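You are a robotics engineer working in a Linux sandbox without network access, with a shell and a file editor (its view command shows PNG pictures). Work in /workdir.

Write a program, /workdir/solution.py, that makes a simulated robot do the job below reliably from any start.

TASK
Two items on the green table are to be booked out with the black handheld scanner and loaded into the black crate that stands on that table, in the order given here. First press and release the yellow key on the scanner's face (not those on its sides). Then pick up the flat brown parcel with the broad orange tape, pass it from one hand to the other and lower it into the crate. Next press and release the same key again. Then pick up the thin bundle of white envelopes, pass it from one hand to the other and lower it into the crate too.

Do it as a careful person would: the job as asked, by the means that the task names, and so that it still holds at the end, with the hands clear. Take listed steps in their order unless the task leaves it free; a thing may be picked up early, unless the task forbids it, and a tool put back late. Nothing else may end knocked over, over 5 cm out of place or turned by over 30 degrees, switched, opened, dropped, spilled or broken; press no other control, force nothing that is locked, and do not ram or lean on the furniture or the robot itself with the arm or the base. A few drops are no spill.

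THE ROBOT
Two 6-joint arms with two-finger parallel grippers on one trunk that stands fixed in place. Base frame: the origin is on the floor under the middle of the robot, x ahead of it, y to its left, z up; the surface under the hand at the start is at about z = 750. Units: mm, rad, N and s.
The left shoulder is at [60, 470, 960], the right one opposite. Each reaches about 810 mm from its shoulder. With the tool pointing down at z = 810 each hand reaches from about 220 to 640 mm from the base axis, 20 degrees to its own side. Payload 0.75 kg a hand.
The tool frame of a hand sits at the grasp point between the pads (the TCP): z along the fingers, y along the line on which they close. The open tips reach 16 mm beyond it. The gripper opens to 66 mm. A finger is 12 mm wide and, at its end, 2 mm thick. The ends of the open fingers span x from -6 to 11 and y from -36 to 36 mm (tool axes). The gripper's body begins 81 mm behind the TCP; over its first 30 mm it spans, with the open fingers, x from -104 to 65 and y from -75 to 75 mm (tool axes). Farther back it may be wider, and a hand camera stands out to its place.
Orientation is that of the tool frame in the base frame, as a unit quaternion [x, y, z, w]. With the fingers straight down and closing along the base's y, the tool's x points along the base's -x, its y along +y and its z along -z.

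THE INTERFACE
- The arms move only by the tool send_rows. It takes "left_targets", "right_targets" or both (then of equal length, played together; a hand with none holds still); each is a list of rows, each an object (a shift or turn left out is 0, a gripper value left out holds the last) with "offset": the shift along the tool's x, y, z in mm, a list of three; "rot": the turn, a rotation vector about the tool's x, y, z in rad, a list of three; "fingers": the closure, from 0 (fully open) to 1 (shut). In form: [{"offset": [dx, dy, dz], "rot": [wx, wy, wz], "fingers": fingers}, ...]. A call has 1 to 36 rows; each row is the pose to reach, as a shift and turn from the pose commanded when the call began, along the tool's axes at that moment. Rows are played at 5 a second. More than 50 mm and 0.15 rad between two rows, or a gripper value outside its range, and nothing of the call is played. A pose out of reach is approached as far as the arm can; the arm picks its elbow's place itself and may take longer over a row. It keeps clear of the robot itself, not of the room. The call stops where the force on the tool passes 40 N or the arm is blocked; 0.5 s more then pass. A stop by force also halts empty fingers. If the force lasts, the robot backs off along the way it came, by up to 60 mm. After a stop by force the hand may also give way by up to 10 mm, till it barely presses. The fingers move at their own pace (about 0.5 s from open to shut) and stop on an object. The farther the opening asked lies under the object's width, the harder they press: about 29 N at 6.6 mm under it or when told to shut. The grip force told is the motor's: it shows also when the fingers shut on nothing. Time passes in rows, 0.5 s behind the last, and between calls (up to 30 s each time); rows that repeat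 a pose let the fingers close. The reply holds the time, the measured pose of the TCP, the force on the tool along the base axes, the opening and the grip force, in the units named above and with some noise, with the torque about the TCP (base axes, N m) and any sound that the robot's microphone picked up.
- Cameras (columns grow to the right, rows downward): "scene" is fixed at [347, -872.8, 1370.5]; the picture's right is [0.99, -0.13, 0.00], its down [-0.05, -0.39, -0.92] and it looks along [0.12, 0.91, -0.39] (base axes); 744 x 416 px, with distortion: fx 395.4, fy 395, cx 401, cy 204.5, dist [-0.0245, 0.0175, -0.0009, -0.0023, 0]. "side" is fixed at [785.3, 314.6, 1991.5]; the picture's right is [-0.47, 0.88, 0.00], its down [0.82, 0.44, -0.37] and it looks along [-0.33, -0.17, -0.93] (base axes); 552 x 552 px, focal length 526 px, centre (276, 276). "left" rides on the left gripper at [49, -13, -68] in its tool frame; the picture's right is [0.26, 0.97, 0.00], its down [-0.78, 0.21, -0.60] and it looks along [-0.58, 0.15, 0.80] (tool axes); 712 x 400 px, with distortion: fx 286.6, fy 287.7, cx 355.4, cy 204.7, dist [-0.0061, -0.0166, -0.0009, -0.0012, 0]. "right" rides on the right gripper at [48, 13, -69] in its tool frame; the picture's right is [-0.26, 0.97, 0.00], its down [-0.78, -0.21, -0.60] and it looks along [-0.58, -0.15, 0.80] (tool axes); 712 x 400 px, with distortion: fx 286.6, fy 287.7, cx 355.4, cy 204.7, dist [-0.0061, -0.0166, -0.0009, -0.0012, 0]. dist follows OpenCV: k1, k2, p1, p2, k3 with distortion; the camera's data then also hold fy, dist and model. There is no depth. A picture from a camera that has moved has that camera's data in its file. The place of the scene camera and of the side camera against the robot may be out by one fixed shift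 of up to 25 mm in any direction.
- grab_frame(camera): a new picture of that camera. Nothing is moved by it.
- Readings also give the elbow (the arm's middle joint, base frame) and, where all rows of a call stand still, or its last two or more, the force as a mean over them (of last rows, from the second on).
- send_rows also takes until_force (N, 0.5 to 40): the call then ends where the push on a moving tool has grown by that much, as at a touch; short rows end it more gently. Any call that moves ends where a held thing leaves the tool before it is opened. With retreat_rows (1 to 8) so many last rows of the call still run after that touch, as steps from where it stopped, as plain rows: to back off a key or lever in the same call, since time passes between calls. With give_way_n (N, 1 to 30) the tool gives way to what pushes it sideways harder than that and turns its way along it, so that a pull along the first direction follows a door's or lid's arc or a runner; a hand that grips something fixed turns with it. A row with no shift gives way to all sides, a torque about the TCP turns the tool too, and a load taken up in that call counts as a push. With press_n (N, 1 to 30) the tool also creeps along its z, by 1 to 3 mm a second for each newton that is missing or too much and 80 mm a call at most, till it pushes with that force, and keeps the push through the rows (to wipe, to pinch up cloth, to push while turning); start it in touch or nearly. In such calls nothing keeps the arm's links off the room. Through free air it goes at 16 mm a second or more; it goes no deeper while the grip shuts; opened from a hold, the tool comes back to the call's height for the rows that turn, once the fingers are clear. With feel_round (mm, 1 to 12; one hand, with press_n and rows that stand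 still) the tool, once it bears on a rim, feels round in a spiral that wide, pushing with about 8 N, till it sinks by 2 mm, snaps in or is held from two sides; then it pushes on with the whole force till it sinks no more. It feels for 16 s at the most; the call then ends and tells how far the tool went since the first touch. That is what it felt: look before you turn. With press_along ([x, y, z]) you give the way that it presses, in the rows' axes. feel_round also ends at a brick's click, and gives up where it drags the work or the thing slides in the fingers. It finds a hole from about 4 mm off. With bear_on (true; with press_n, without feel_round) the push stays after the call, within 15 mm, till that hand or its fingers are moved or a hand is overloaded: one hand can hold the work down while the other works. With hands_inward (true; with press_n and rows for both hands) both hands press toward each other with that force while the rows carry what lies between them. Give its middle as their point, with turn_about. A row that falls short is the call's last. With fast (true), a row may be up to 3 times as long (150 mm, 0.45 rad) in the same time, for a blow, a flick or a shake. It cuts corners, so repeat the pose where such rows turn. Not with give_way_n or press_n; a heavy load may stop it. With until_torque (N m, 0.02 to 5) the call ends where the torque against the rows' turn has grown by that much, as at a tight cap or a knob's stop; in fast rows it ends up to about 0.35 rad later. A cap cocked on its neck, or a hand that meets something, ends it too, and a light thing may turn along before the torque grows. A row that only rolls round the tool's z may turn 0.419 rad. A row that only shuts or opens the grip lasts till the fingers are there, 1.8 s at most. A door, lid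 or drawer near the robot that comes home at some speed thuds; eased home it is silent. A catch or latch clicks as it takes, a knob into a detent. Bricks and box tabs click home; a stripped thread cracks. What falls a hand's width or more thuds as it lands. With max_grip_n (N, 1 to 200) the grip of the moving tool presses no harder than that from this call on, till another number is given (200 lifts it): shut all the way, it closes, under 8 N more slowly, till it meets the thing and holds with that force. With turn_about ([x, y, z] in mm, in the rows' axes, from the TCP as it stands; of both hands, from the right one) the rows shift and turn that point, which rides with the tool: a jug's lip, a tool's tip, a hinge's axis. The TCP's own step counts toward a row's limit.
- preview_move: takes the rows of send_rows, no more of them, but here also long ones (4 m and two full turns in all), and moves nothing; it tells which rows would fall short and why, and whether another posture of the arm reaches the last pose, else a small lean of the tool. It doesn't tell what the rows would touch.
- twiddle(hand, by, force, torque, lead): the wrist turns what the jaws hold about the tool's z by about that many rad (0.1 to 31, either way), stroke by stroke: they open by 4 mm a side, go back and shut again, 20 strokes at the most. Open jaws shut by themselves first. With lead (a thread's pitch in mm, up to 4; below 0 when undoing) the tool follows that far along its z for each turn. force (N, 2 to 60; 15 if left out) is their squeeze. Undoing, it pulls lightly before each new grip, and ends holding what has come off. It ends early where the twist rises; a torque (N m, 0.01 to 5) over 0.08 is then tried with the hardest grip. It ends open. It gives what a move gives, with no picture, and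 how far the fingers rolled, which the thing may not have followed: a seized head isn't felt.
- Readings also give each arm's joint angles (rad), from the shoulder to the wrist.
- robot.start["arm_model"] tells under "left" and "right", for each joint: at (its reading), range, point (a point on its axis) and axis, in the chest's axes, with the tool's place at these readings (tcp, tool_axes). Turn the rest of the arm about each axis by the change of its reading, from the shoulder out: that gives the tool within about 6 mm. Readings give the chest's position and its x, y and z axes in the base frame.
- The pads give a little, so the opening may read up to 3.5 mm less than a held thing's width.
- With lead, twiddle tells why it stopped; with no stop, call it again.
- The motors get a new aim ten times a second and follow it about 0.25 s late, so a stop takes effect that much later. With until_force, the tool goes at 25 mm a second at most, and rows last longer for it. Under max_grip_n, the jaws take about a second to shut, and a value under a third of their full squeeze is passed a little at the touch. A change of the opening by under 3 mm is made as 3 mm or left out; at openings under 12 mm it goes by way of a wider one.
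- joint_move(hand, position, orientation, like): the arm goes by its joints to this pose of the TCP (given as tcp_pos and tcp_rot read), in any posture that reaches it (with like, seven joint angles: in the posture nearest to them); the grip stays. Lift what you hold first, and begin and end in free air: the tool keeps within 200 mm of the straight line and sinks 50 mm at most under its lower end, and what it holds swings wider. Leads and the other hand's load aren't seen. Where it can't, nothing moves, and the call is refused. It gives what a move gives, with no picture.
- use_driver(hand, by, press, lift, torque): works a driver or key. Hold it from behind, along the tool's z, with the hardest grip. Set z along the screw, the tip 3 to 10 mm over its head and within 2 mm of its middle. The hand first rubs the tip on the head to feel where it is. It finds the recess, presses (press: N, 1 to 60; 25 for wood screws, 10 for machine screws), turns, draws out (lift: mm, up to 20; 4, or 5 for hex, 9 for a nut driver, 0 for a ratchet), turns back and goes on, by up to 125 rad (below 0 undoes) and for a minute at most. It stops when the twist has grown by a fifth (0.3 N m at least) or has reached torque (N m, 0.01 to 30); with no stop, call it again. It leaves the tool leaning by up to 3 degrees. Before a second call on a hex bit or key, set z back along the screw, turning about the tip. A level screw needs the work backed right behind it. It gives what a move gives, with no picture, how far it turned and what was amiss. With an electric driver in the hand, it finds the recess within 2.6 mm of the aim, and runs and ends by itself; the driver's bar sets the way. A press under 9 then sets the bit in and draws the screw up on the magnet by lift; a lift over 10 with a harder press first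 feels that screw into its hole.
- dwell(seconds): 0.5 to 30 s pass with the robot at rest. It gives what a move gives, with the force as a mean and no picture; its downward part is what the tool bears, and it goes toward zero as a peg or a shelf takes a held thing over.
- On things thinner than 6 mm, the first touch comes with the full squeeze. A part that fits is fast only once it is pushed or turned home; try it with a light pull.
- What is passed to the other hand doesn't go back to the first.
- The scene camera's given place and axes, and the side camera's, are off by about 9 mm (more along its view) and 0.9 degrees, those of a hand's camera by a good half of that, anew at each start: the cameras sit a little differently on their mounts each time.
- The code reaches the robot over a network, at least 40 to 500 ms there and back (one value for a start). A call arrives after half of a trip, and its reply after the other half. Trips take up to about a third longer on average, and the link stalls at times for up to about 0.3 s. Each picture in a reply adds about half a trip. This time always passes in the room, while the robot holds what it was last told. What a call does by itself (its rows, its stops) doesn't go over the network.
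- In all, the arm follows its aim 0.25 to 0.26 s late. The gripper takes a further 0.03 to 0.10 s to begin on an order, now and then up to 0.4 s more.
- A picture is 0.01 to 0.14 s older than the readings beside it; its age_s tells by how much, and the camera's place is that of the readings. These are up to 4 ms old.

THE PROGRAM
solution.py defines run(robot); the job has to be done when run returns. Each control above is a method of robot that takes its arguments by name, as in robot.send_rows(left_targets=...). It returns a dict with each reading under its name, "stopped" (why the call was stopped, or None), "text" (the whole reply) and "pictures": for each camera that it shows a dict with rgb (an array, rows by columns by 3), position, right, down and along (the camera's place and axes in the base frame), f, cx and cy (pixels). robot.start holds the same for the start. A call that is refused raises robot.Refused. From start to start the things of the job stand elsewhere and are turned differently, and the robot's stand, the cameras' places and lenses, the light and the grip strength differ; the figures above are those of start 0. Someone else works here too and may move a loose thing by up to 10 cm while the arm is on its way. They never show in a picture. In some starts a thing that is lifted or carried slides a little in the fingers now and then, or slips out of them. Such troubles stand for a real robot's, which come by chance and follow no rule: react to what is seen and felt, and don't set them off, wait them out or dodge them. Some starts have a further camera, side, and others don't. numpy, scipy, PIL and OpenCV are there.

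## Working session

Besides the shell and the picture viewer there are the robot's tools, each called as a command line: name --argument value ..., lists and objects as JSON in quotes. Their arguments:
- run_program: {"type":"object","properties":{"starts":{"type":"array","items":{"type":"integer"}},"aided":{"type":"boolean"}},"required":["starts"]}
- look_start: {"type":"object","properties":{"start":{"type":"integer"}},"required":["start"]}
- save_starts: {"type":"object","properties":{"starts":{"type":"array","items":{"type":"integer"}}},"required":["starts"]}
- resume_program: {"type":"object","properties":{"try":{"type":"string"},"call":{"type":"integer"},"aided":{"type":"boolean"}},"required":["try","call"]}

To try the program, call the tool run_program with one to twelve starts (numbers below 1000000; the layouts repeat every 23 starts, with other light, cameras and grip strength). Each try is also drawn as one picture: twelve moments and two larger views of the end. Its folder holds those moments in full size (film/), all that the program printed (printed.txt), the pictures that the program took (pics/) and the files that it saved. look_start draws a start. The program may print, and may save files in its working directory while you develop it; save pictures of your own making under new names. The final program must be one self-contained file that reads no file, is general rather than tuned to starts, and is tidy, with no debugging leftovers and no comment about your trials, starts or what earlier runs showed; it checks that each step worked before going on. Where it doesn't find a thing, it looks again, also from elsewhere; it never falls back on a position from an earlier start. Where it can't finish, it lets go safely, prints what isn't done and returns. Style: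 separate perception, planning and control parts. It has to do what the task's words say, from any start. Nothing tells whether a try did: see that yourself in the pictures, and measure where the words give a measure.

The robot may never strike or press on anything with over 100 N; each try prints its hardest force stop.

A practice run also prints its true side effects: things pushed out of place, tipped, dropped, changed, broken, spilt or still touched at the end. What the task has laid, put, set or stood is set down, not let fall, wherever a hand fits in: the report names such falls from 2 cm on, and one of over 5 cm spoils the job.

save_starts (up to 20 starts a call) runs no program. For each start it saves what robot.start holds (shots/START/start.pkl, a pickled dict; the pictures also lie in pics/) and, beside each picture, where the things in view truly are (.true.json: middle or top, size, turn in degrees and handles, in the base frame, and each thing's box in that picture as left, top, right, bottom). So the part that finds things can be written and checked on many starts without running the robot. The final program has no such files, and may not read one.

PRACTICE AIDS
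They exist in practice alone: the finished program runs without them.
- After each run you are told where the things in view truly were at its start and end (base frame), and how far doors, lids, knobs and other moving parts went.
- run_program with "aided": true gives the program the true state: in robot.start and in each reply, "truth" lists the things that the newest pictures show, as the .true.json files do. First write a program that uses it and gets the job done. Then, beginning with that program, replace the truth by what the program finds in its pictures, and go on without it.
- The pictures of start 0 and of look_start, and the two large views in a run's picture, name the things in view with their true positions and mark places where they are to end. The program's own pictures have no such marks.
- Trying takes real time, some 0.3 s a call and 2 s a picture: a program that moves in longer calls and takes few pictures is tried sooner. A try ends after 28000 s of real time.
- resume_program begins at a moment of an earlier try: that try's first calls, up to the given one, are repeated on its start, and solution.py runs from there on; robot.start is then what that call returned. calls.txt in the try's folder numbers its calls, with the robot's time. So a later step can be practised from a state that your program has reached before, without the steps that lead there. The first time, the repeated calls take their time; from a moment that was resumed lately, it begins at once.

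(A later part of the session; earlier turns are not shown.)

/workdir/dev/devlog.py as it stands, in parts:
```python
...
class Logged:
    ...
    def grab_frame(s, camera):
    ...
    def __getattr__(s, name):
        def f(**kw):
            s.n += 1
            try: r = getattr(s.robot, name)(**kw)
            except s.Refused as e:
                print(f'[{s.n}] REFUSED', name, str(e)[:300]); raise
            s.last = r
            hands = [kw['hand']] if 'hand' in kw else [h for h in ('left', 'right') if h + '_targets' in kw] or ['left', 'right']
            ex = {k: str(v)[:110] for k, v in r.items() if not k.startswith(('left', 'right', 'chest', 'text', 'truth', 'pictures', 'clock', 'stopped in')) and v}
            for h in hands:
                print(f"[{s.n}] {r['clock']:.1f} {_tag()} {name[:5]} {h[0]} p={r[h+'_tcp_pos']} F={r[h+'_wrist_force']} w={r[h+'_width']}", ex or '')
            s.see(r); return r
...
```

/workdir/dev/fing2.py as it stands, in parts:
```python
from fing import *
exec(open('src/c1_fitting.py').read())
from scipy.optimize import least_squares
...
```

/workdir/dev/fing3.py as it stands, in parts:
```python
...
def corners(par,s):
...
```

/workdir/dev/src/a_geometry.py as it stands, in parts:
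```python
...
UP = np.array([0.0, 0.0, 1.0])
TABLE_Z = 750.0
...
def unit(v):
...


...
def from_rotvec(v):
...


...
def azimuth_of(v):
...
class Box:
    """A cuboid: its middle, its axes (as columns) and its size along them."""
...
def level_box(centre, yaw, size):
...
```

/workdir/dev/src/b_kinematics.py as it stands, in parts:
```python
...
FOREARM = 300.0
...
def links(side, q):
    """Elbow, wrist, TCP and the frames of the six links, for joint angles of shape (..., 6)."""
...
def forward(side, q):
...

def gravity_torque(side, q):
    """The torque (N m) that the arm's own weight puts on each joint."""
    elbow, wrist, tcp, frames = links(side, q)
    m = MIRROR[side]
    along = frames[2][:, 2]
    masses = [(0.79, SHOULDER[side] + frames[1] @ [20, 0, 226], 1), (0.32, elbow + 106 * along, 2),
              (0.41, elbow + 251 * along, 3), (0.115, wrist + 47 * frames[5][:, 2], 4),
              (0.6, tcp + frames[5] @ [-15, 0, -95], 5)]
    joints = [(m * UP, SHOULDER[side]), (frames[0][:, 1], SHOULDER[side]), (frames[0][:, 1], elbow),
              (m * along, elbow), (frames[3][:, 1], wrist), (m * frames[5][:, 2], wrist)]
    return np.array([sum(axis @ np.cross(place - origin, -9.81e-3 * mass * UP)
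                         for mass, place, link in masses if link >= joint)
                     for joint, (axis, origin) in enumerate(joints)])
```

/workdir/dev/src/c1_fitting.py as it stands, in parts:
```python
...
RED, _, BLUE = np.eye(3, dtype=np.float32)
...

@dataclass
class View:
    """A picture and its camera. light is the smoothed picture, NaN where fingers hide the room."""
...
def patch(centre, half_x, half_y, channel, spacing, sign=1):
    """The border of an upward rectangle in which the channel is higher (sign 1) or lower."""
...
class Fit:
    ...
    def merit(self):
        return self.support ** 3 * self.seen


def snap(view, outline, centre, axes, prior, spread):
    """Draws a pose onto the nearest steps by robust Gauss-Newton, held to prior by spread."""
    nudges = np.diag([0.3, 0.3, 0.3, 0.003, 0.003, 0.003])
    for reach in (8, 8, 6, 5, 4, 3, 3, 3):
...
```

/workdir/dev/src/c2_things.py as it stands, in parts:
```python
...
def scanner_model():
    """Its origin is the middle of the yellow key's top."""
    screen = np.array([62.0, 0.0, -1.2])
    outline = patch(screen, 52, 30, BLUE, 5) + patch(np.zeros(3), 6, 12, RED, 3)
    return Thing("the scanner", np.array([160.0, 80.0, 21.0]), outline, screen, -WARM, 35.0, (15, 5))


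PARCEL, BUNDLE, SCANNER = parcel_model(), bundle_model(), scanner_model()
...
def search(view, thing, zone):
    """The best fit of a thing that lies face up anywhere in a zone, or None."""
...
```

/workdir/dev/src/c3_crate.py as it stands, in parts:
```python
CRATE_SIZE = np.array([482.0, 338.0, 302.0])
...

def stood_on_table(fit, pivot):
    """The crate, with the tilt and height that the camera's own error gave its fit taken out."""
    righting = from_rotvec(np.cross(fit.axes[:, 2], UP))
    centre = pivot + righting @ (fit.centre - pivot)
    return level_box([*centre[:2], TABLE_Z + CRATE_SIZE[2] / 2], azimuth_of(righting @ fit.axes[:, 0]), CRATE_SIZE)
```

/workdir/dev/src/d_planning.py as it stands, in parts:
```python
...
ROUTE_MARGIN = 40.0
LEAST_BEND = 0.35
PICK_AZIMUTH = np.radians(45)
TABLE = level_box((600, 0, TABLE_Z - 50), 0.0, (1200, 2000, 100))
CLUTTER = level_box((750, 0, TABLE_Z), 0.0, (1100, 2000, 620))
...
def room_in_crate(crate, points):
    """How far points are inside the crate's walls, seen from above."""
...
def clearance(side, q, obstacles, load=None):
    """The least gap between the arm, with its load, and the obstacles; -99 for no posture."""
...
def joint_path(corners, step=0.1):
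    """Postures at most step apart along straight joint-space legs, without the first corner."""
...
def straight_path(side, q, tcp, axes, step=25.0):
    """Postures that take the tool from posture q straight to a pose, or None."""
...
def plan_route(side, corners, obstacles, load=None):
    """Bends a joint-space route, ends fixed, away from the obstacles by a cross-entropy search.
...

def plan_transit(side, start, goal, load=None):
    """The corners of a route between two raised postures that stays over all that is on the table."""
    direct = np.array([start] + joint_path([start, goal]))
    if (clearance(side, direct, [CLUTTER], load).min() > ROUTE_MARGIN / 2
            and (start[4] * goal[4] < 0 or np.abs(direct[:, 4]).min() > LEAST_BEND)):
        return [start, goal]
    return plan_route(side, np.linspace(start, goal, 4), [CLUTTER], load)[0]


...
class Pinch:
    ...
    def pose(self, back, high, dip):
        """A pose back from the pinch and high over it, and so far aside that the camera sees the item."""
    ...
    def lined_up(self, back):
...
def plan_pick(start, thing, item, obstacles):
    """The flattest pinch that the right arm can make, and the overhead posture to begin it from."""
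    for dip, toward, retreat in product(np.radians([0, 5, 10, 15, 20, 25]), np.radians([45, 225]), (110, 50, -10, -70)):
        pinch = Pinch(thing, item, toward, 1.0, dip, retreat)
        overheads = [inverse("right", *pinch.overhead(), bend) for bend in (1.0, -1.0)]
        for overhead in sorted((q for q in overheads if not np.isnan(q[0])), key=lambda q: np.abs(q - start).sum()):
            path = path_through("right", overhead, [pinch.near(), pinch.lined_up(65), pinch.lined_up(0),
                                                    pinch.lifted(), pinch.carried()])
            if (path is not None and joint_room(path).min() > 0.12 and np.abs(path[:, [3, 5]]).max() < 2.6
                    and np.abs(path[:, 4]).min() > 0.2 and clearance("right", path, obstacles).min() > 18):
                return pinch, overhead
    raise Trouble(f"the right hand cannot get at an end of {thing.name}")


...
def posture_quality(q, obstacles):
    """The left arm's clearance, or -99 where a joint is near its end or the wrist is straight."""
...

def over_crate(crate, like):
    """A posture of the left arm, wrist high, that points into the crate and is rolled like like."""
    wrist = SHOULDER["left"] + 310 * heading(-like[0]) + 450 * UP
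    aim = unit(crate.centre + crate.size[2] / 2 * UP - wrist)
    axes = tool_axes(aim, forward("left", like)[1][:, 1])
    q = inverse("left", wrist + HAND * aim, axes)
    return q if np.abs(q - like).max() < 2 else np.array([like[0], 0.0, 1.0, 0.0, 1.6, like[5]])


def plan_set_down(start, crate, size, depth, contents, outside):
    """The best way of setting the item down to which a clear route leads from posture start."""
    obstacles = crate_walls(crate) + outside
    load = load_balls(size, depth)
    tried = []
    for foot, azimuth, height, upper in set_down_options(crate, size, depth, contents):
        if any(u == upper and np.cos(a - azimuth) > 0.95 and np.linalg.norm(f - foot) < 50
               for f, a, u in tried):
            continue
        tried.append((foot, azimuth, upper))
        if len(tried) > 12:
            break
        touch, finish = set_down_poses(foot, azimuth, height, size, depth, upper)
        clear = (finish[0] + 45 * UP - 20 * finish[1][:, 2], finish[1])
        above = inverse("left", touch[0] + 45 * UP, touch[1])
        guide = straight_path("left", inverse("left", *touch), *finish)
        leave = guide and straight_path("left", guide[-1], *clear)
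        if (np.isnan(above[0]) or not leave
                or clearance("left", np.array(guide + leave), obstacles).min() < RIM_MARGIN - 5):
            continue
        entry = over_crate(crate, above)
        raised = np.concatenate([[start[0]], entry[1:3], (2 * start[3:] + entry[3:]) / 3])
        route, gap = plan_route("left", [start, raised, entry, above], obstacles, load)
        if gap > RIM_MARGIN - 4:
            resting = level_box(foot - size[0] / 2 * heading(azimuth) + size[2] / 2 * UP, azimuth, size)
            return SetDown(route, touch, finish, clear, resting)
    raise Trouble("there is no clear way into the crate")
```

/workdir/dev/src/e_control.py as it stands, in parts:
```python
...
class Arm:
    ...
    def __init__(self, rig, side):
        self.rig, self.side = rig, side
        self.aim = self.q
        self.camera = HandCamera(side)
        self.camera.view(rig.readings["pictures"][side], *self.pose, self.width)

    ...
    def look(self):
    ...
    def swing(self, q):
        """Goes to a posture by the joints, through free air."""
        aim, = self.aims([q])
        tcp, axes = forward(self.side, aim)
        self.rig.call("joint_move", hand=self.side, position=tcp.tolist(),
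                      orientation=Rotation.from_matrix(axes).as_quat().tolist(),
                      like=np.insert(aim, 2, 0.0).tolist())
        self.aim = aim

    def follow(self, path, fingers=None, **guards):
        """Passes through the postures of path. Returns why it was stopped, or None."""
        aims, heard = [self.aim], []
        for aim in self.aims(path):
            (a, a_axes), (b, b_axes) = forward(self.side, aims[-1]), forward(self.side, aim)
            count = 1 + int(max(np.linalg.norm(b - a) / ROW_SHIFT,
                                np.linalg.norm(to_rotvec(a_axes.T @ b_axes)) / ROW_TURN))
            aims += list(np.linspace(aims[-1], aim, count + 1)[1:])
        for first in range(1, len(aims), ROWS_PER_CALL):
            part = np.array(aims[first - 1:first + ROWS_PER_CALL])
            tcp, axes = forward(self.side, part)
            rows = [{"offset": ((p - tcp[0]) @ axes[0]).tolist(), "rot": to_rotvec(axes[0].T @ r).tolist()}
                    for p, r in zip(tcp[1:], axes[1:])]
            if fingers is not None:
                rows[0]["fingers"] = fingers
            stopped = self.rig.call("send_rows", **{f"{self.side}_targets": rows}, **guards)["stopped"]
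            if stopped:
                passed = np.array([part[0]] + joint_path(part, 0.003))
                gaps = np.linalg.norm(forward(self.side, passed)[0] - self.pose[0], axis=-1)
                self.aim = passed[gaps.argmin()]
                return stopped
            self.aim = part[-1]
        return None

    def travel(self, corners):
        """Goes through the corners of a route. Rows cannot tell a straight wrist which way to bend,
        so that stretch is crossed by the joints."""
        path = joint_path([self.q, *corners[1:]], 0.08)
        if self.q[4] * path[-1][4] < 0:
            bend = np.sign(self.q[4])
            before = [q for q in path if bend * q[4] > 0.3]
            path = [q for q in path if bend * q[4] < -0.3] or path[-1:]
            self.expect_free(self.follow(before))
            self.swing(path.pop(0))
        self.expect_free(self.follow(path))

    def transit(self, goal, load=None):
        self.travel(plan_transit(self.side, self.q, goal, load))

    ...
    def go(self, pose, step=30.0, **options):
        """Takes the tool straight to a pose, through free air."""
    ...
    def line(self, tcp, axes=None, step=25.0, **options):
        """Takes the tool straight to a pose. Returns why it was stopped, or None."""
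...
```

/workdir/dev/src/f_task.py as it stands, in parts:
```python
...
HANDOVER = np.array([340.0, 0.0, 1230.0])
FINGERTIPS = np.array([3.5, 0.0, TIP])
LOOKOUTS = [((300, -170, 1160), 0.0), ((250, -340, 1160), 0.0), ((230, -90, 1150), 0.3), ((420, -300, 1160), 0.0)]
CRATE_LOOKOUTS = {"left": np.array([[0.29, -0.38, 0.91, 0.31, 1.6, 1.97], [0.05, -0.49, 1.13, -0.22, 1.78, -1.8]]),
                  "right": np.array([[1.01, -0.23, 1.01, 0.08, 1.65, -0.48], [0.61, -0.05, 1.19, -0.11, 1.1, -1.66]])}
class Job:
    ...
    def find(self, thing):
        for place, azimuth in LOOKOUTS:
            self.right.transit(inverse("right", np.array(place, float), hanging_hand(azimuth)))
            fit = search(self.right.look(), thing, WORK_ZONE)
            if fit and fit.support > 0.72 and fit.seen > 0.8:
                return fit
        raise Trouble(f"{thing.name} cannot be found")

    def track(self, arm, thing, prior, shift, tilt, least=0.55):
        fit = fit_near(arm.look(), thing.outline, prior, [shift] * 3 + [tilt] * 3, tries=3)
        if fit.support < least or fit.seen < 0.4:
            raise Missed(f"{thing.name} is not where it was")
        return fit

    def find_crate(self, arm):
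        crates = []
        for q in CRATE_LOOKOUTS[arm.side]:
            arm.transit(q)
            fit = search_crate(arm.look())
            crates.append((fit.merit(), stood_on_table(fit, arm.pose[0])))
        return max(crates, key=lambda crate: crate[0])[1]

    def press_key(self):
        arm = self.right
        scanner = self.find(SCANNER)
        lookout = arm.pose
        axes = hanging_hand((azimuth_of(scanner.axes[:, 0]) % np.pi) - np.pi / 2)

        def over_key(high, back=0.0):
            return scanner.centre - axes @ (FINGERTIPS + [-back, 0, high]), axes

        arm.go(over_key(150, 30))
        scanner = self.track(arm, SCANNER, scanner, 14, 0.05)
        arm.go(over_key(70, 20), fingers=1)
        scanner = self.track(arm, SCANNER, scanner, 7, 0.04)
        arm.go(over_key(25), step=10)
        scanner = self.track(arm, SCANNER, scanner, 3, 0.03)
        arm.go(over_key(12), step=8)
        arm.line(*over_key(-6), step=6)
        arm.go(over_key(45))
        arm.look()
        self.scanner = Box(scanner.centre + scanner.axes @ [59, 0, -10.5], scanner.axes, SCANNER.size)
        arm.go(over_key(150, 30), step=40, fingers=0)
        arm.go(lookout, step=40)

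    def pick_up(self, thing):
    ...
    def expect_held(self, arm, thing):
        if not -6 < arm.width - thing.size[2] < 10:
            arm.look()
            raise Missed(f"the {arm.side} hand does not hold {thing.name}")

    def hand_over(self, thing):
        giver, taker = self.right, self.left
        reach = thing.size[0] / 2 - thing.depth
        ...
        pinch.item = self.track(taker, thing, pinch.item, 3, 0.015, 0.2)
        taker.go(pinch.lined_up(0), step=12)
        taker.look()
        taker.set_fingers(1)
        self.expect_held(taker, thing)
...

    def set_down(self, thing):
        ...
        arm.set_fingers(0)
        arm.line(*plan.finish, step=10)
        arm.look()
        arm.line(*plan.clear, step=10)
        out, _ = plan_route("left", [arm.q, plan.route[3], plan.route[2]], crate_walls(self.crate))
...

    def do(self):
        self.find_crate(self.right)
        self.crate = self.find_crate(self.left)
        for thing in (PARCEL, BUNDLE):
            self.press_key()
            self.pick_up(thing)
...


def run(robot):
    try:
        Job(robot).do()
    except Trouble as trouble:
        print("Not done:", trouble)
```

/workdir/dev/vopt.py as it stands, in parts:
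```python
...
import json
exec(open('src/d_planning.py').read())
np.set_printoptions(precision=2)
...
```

```bash
cd /workdir/dev; python - <<'E'
s=open('src/c2_things.py').read()
s=s.replace("screen = np.array([62.0, 0.0, -1.2])","screen = np.array([60.7, 0.0, -0.4])").replace("patch(screen, 52, 30, BLUE, 5) + patch(np.zeros(3), 6, 12, RED, 3)","patch(screen, 50.9, 29.5, BLUE, 5) + patch(np.zeros(3), 5.6, 12.1, RED, 3)")
open('src/c2_things.py','w').write(s)
s=open('src/c1_fitting.py').read()
s=s.replace('''        return self.support ** 3 * self.seen
''','''        return self.support ** 3 * self.seen

    def levelled(self, pivot):
        """The middle of a thing that stands level, with the hand's own tilt about pivot taken out."""
        return pivot + from_rotvec(np.cross(self.axes[:, 2], UP)) @ (self.centre - pivot)
''')
open('src/c1_fitting.py','w').write(s)
s=open('src/c3_crate.py').read()
a=s.index('def stood_on_table')
s=s[:a]+'''def stood_on_table(fit, pivot):
    return level_box([*fit.levelled(pivot)[:2], TABLE_Z + CRATE_SIZE[2] / 2], azimuth_of(fit.axes[:, 0]), CRATE_SIZE)


'''
open('src/c3_crate.py','w').write(s)

s=open('src/b_kinematics.py').read()
s=s.replace('''def gravity_torque''','''def arm_boxes(side, q):
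    """Boxes that cover forearm and hand."""
    elbow, wrist, tcp, frames = links(side, q)
    return [Box((elbow + wrist) / 2, frames[2], np.array([70, 70, FOREARM + 60])),
            Box(tcp + frames[5] @ [-20, 0, -92], frames[5], np.array([180.0, 150, 216]))]


def gravity_torque''')
open('src/b_kinematics.py','w').write(s)

s=open('src/d_planning.py').read()
a=s.index('def plan_transit');b=s.index('@dataclass\nclass Pinch')
s=s[:a]+'''def plan_transit(side, start, goal, other_arm, load=None):
    """The corners of a route between two raised postures that stays over all that is on the table."""
    obstacles = [CLUTTER] + other_arm
    direct = np.array([start] + joint_path([start, goal]))
    if (clearance(side, direct, obstacles, load).min() > ROUTE_MARGIN / 2
            and (start[4] * goal[4] < 0 or np.abs(direct[:, 4]).min() > LEAST_BEND)):
        return [start, goal]
    return plan_route(side, np.linspace(start, goal, 4), obstacles, load)[0]


'''+s[b:]
s=s.replace('''    for dip, toward, retreat in product(np.radians([0, 5, 10, 15, 20, 25]), np.radians([45, 225]), (110, 50, -10, -70)):
''','''    for (dip, margin), toward, retreat in product(PINCH_DIPS, np.radians([45, 225]), (110, 50, -10, -70)):
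''').replace('clearance("right", path, obstacles).min() > 18','clearance("right", path, obstacles).min() > margin')
s=s.replace("PICK_AZIMUTH = np.radians(45)\n","PINCH_DIPS = ((0.0, 38.0), (0.17, 0.0), (0.3, 0.0))\n")
a=s.index('def over_crate');b=s.index('def plan_set_down')
s=s[:b]+'''def plan_look_into(crate, spot, start):
    """A posture of the left arm, not far from start, whose camera sees a spot on the crate's floor."""
    random = np.random.default_rng(0)
    q = start + random.standard_normal((4000, 6)) * [0.3, 0.3, 0.3, 0.5, 0.4, 0.6]
    tcp, axes = forward("left", q)
    camera = tcp + axes @ CAMERA_AT
    sight = unit(spot - camera)
    off_centre = np.linalg.norm(sight - axes @ CAMERA_FREE, axis=-1)
    at_rim = camera + sight * ((crate.top - camera[:, 2]) / sight[:, 2])[:, None]
    cost = (8 * off_centre + np.maximum(110 - room_in_crate(crate, at_rim), 0) / 25 + np.abs(q - start).mean(-1)
            + np.maximum(ROUTE_MARGIN - posture_quality(q, [CLUTTER]), 0))
    return q[cost.argmin()]


'''+s[b:]
s=s.replace("TABLE = level_box","CAMERA_AT, CAMERA_FREE = np.array([49.0, -13.0, -68.0]), unit([-0.38, 0.1, 0.92])\nTABLE = level_box")
open('src/d_planning.py','w').write(s)

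s=open('src/e_control.py').read()
s=s.replace('''        self.aim = self.q
        self.camera''','''        self.aim = self.q
        self.adrift = True
        self.camera''')
s=s.replace('''        self.aim = aim

''','''        self.aim, self.adrift = aim, False

''')
s=s.replace('''                self.aim = passed[gaps.argmin()]
''','''                self.aim, self.adrift = passed[gaps.argmin()], True
''')
s=s.replace('''        path = joint_path([self.q, *corners[1:]], 0.08)
''','''        path = joint_path([self.q, *corners[1:]], 0.08)
        if self.adrift:
            self.swing(path[0])
''')
s=s.replace("        self.travel(plan_transit(self.side, self.q, goal, load))","""        other = self.rig.left if self is self.rig.right else self.rig.right
        self.travel(plan_transit(self.side, self.q, goal, arm_boxes(other.side, other.q), load))""")
open('src/e_control.py','w').write(s)

s=open('src/f_task.py').read()
a=s.index("        def over_key");b=s.index("        self.scanner = Box(")
s=s[:a]+'''        def over_key(high, back=0.0):
            key = scanner.levelled(arm.pose[0] + arm.pose[1] @ FINGERTIPS)
            return key - axes @ (FINGERTIPS + [-back, 0, high]), axes

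        arm.go(over_key(150, 30))
        scanner = self.track(arm, SCANNER, scanner, 14, 0.05)
        arm.go(over_key(70, 20), fingers=1)
        scanner = self.track(arm, SCANNER, scanner, 7, 0.04)
        arm.go(over_key(32), step=10)
        scanner = self.track(arm, SCANNER, scanner, 3, 0.03)
        down = straight_path(arm.side, arm.q, *over_key(18), 4.0)
        down += straight_path(arm.side, down[-1], *over_key(-14), 1.5)
        up = straight_path(arm.side, down[-1], *over_key(40), 20.0)
        arm.follow(down + up, until_force=9, retreat_rows=len(up))
        arm.swing(arm.q)
        arm.look()
'''+s[b:]
s=s.replace("if not -6 < arm.width - thing.size[2] < 10:","if not -6 < arm.width - thing.size[2] < 15:")
a=s.index("        arm.look()\n        arm.transit(CRATE_LOOKOUTS");b=s.index("    def do(self)")
s=s[:a]+'''        arm.transit(plan_look_into(self.crate, plan.resting.centre, arm.q))
        fit = search(arm.look(), thing, Box(self.crate.centre - 120 * UP, self.crate.axes, self.crate.size * [1.2, 1.2, 0.3]))
        self.contents.append(Box(fit.centre, fit.axes, thing.size) if fit and fit.support > 0.7 else plan.resting)
        arm.transit(PARKED)

'''+s[b:]
s=s.replace("FINGERTIPS =","PARKED = np.array([0.15, -0.35, 1.0, 0.3, 1.6, 0.5])\nFINGERTIPS =")
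s=s.replace('''        self.find_crate(self.right)
        self.crate = self.find_crate(self.left)
''','''        self.crate = self.find_crate(self.left)
        self.left.transit(PARKED)
''').replace("for q in CRATE_LOOKOUTS[arm.side]:","for q in CRATE_LOOKOUTS[arm.side][:1]:")
s=s.replace('''    except Trouble as trouble:
''','''    except Trouble as trouble:
        for c in ("scene", "side", "left", "right"):
            if c in robot.start["pictures"]:
                robot.grab_frame(camera=c)
''')
s=s.replace("fit.support > 0.72 and fit.seen > 0.8","fit.support > 0.72 and fit.seen > 0.7")
s=s.replace("        taker.go(pinch.lined_up(0), step=12)\n        taker.look()\n","        taker.go(pinch.lined_up(0), step=12)\n")
s=s.replace("        arm.line(*plan.finish, step=10)\n        arm.look()\n","        arm.line(*plan.finish, step=10)\n")
open('src/f_task.py','w').write(s)
s=open('devlog.py').read()
s=s.replace("str(v)[:110]","str(v)[:260]")
open('devlog.py','w').write(s)
E
python mock2.py 0 1 2 5 7 2>&1 | cut -c1-200 | head -50; ./build.sh devlog.py
```

```text
start 0 dip 0 1.0 -10 dip 10 -1.0 110 t 172 cpu 4
start 1 dip 0 1.0 -10 dip 10 -1.0 110 t 170 cpu 4
start 2 dip 0 1.0 -70 dip 10 -1.0 110 t 174 cpu 4
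start 5 dip 0 1.0 -70
  CLOSE left crate 12 [602. 134. 889.] dip 10 -1.0 110 t 173 cpu 4
start 7 dip 0 1.0 -70 dip 10 -1.0 110 t 176 cpu 4
```

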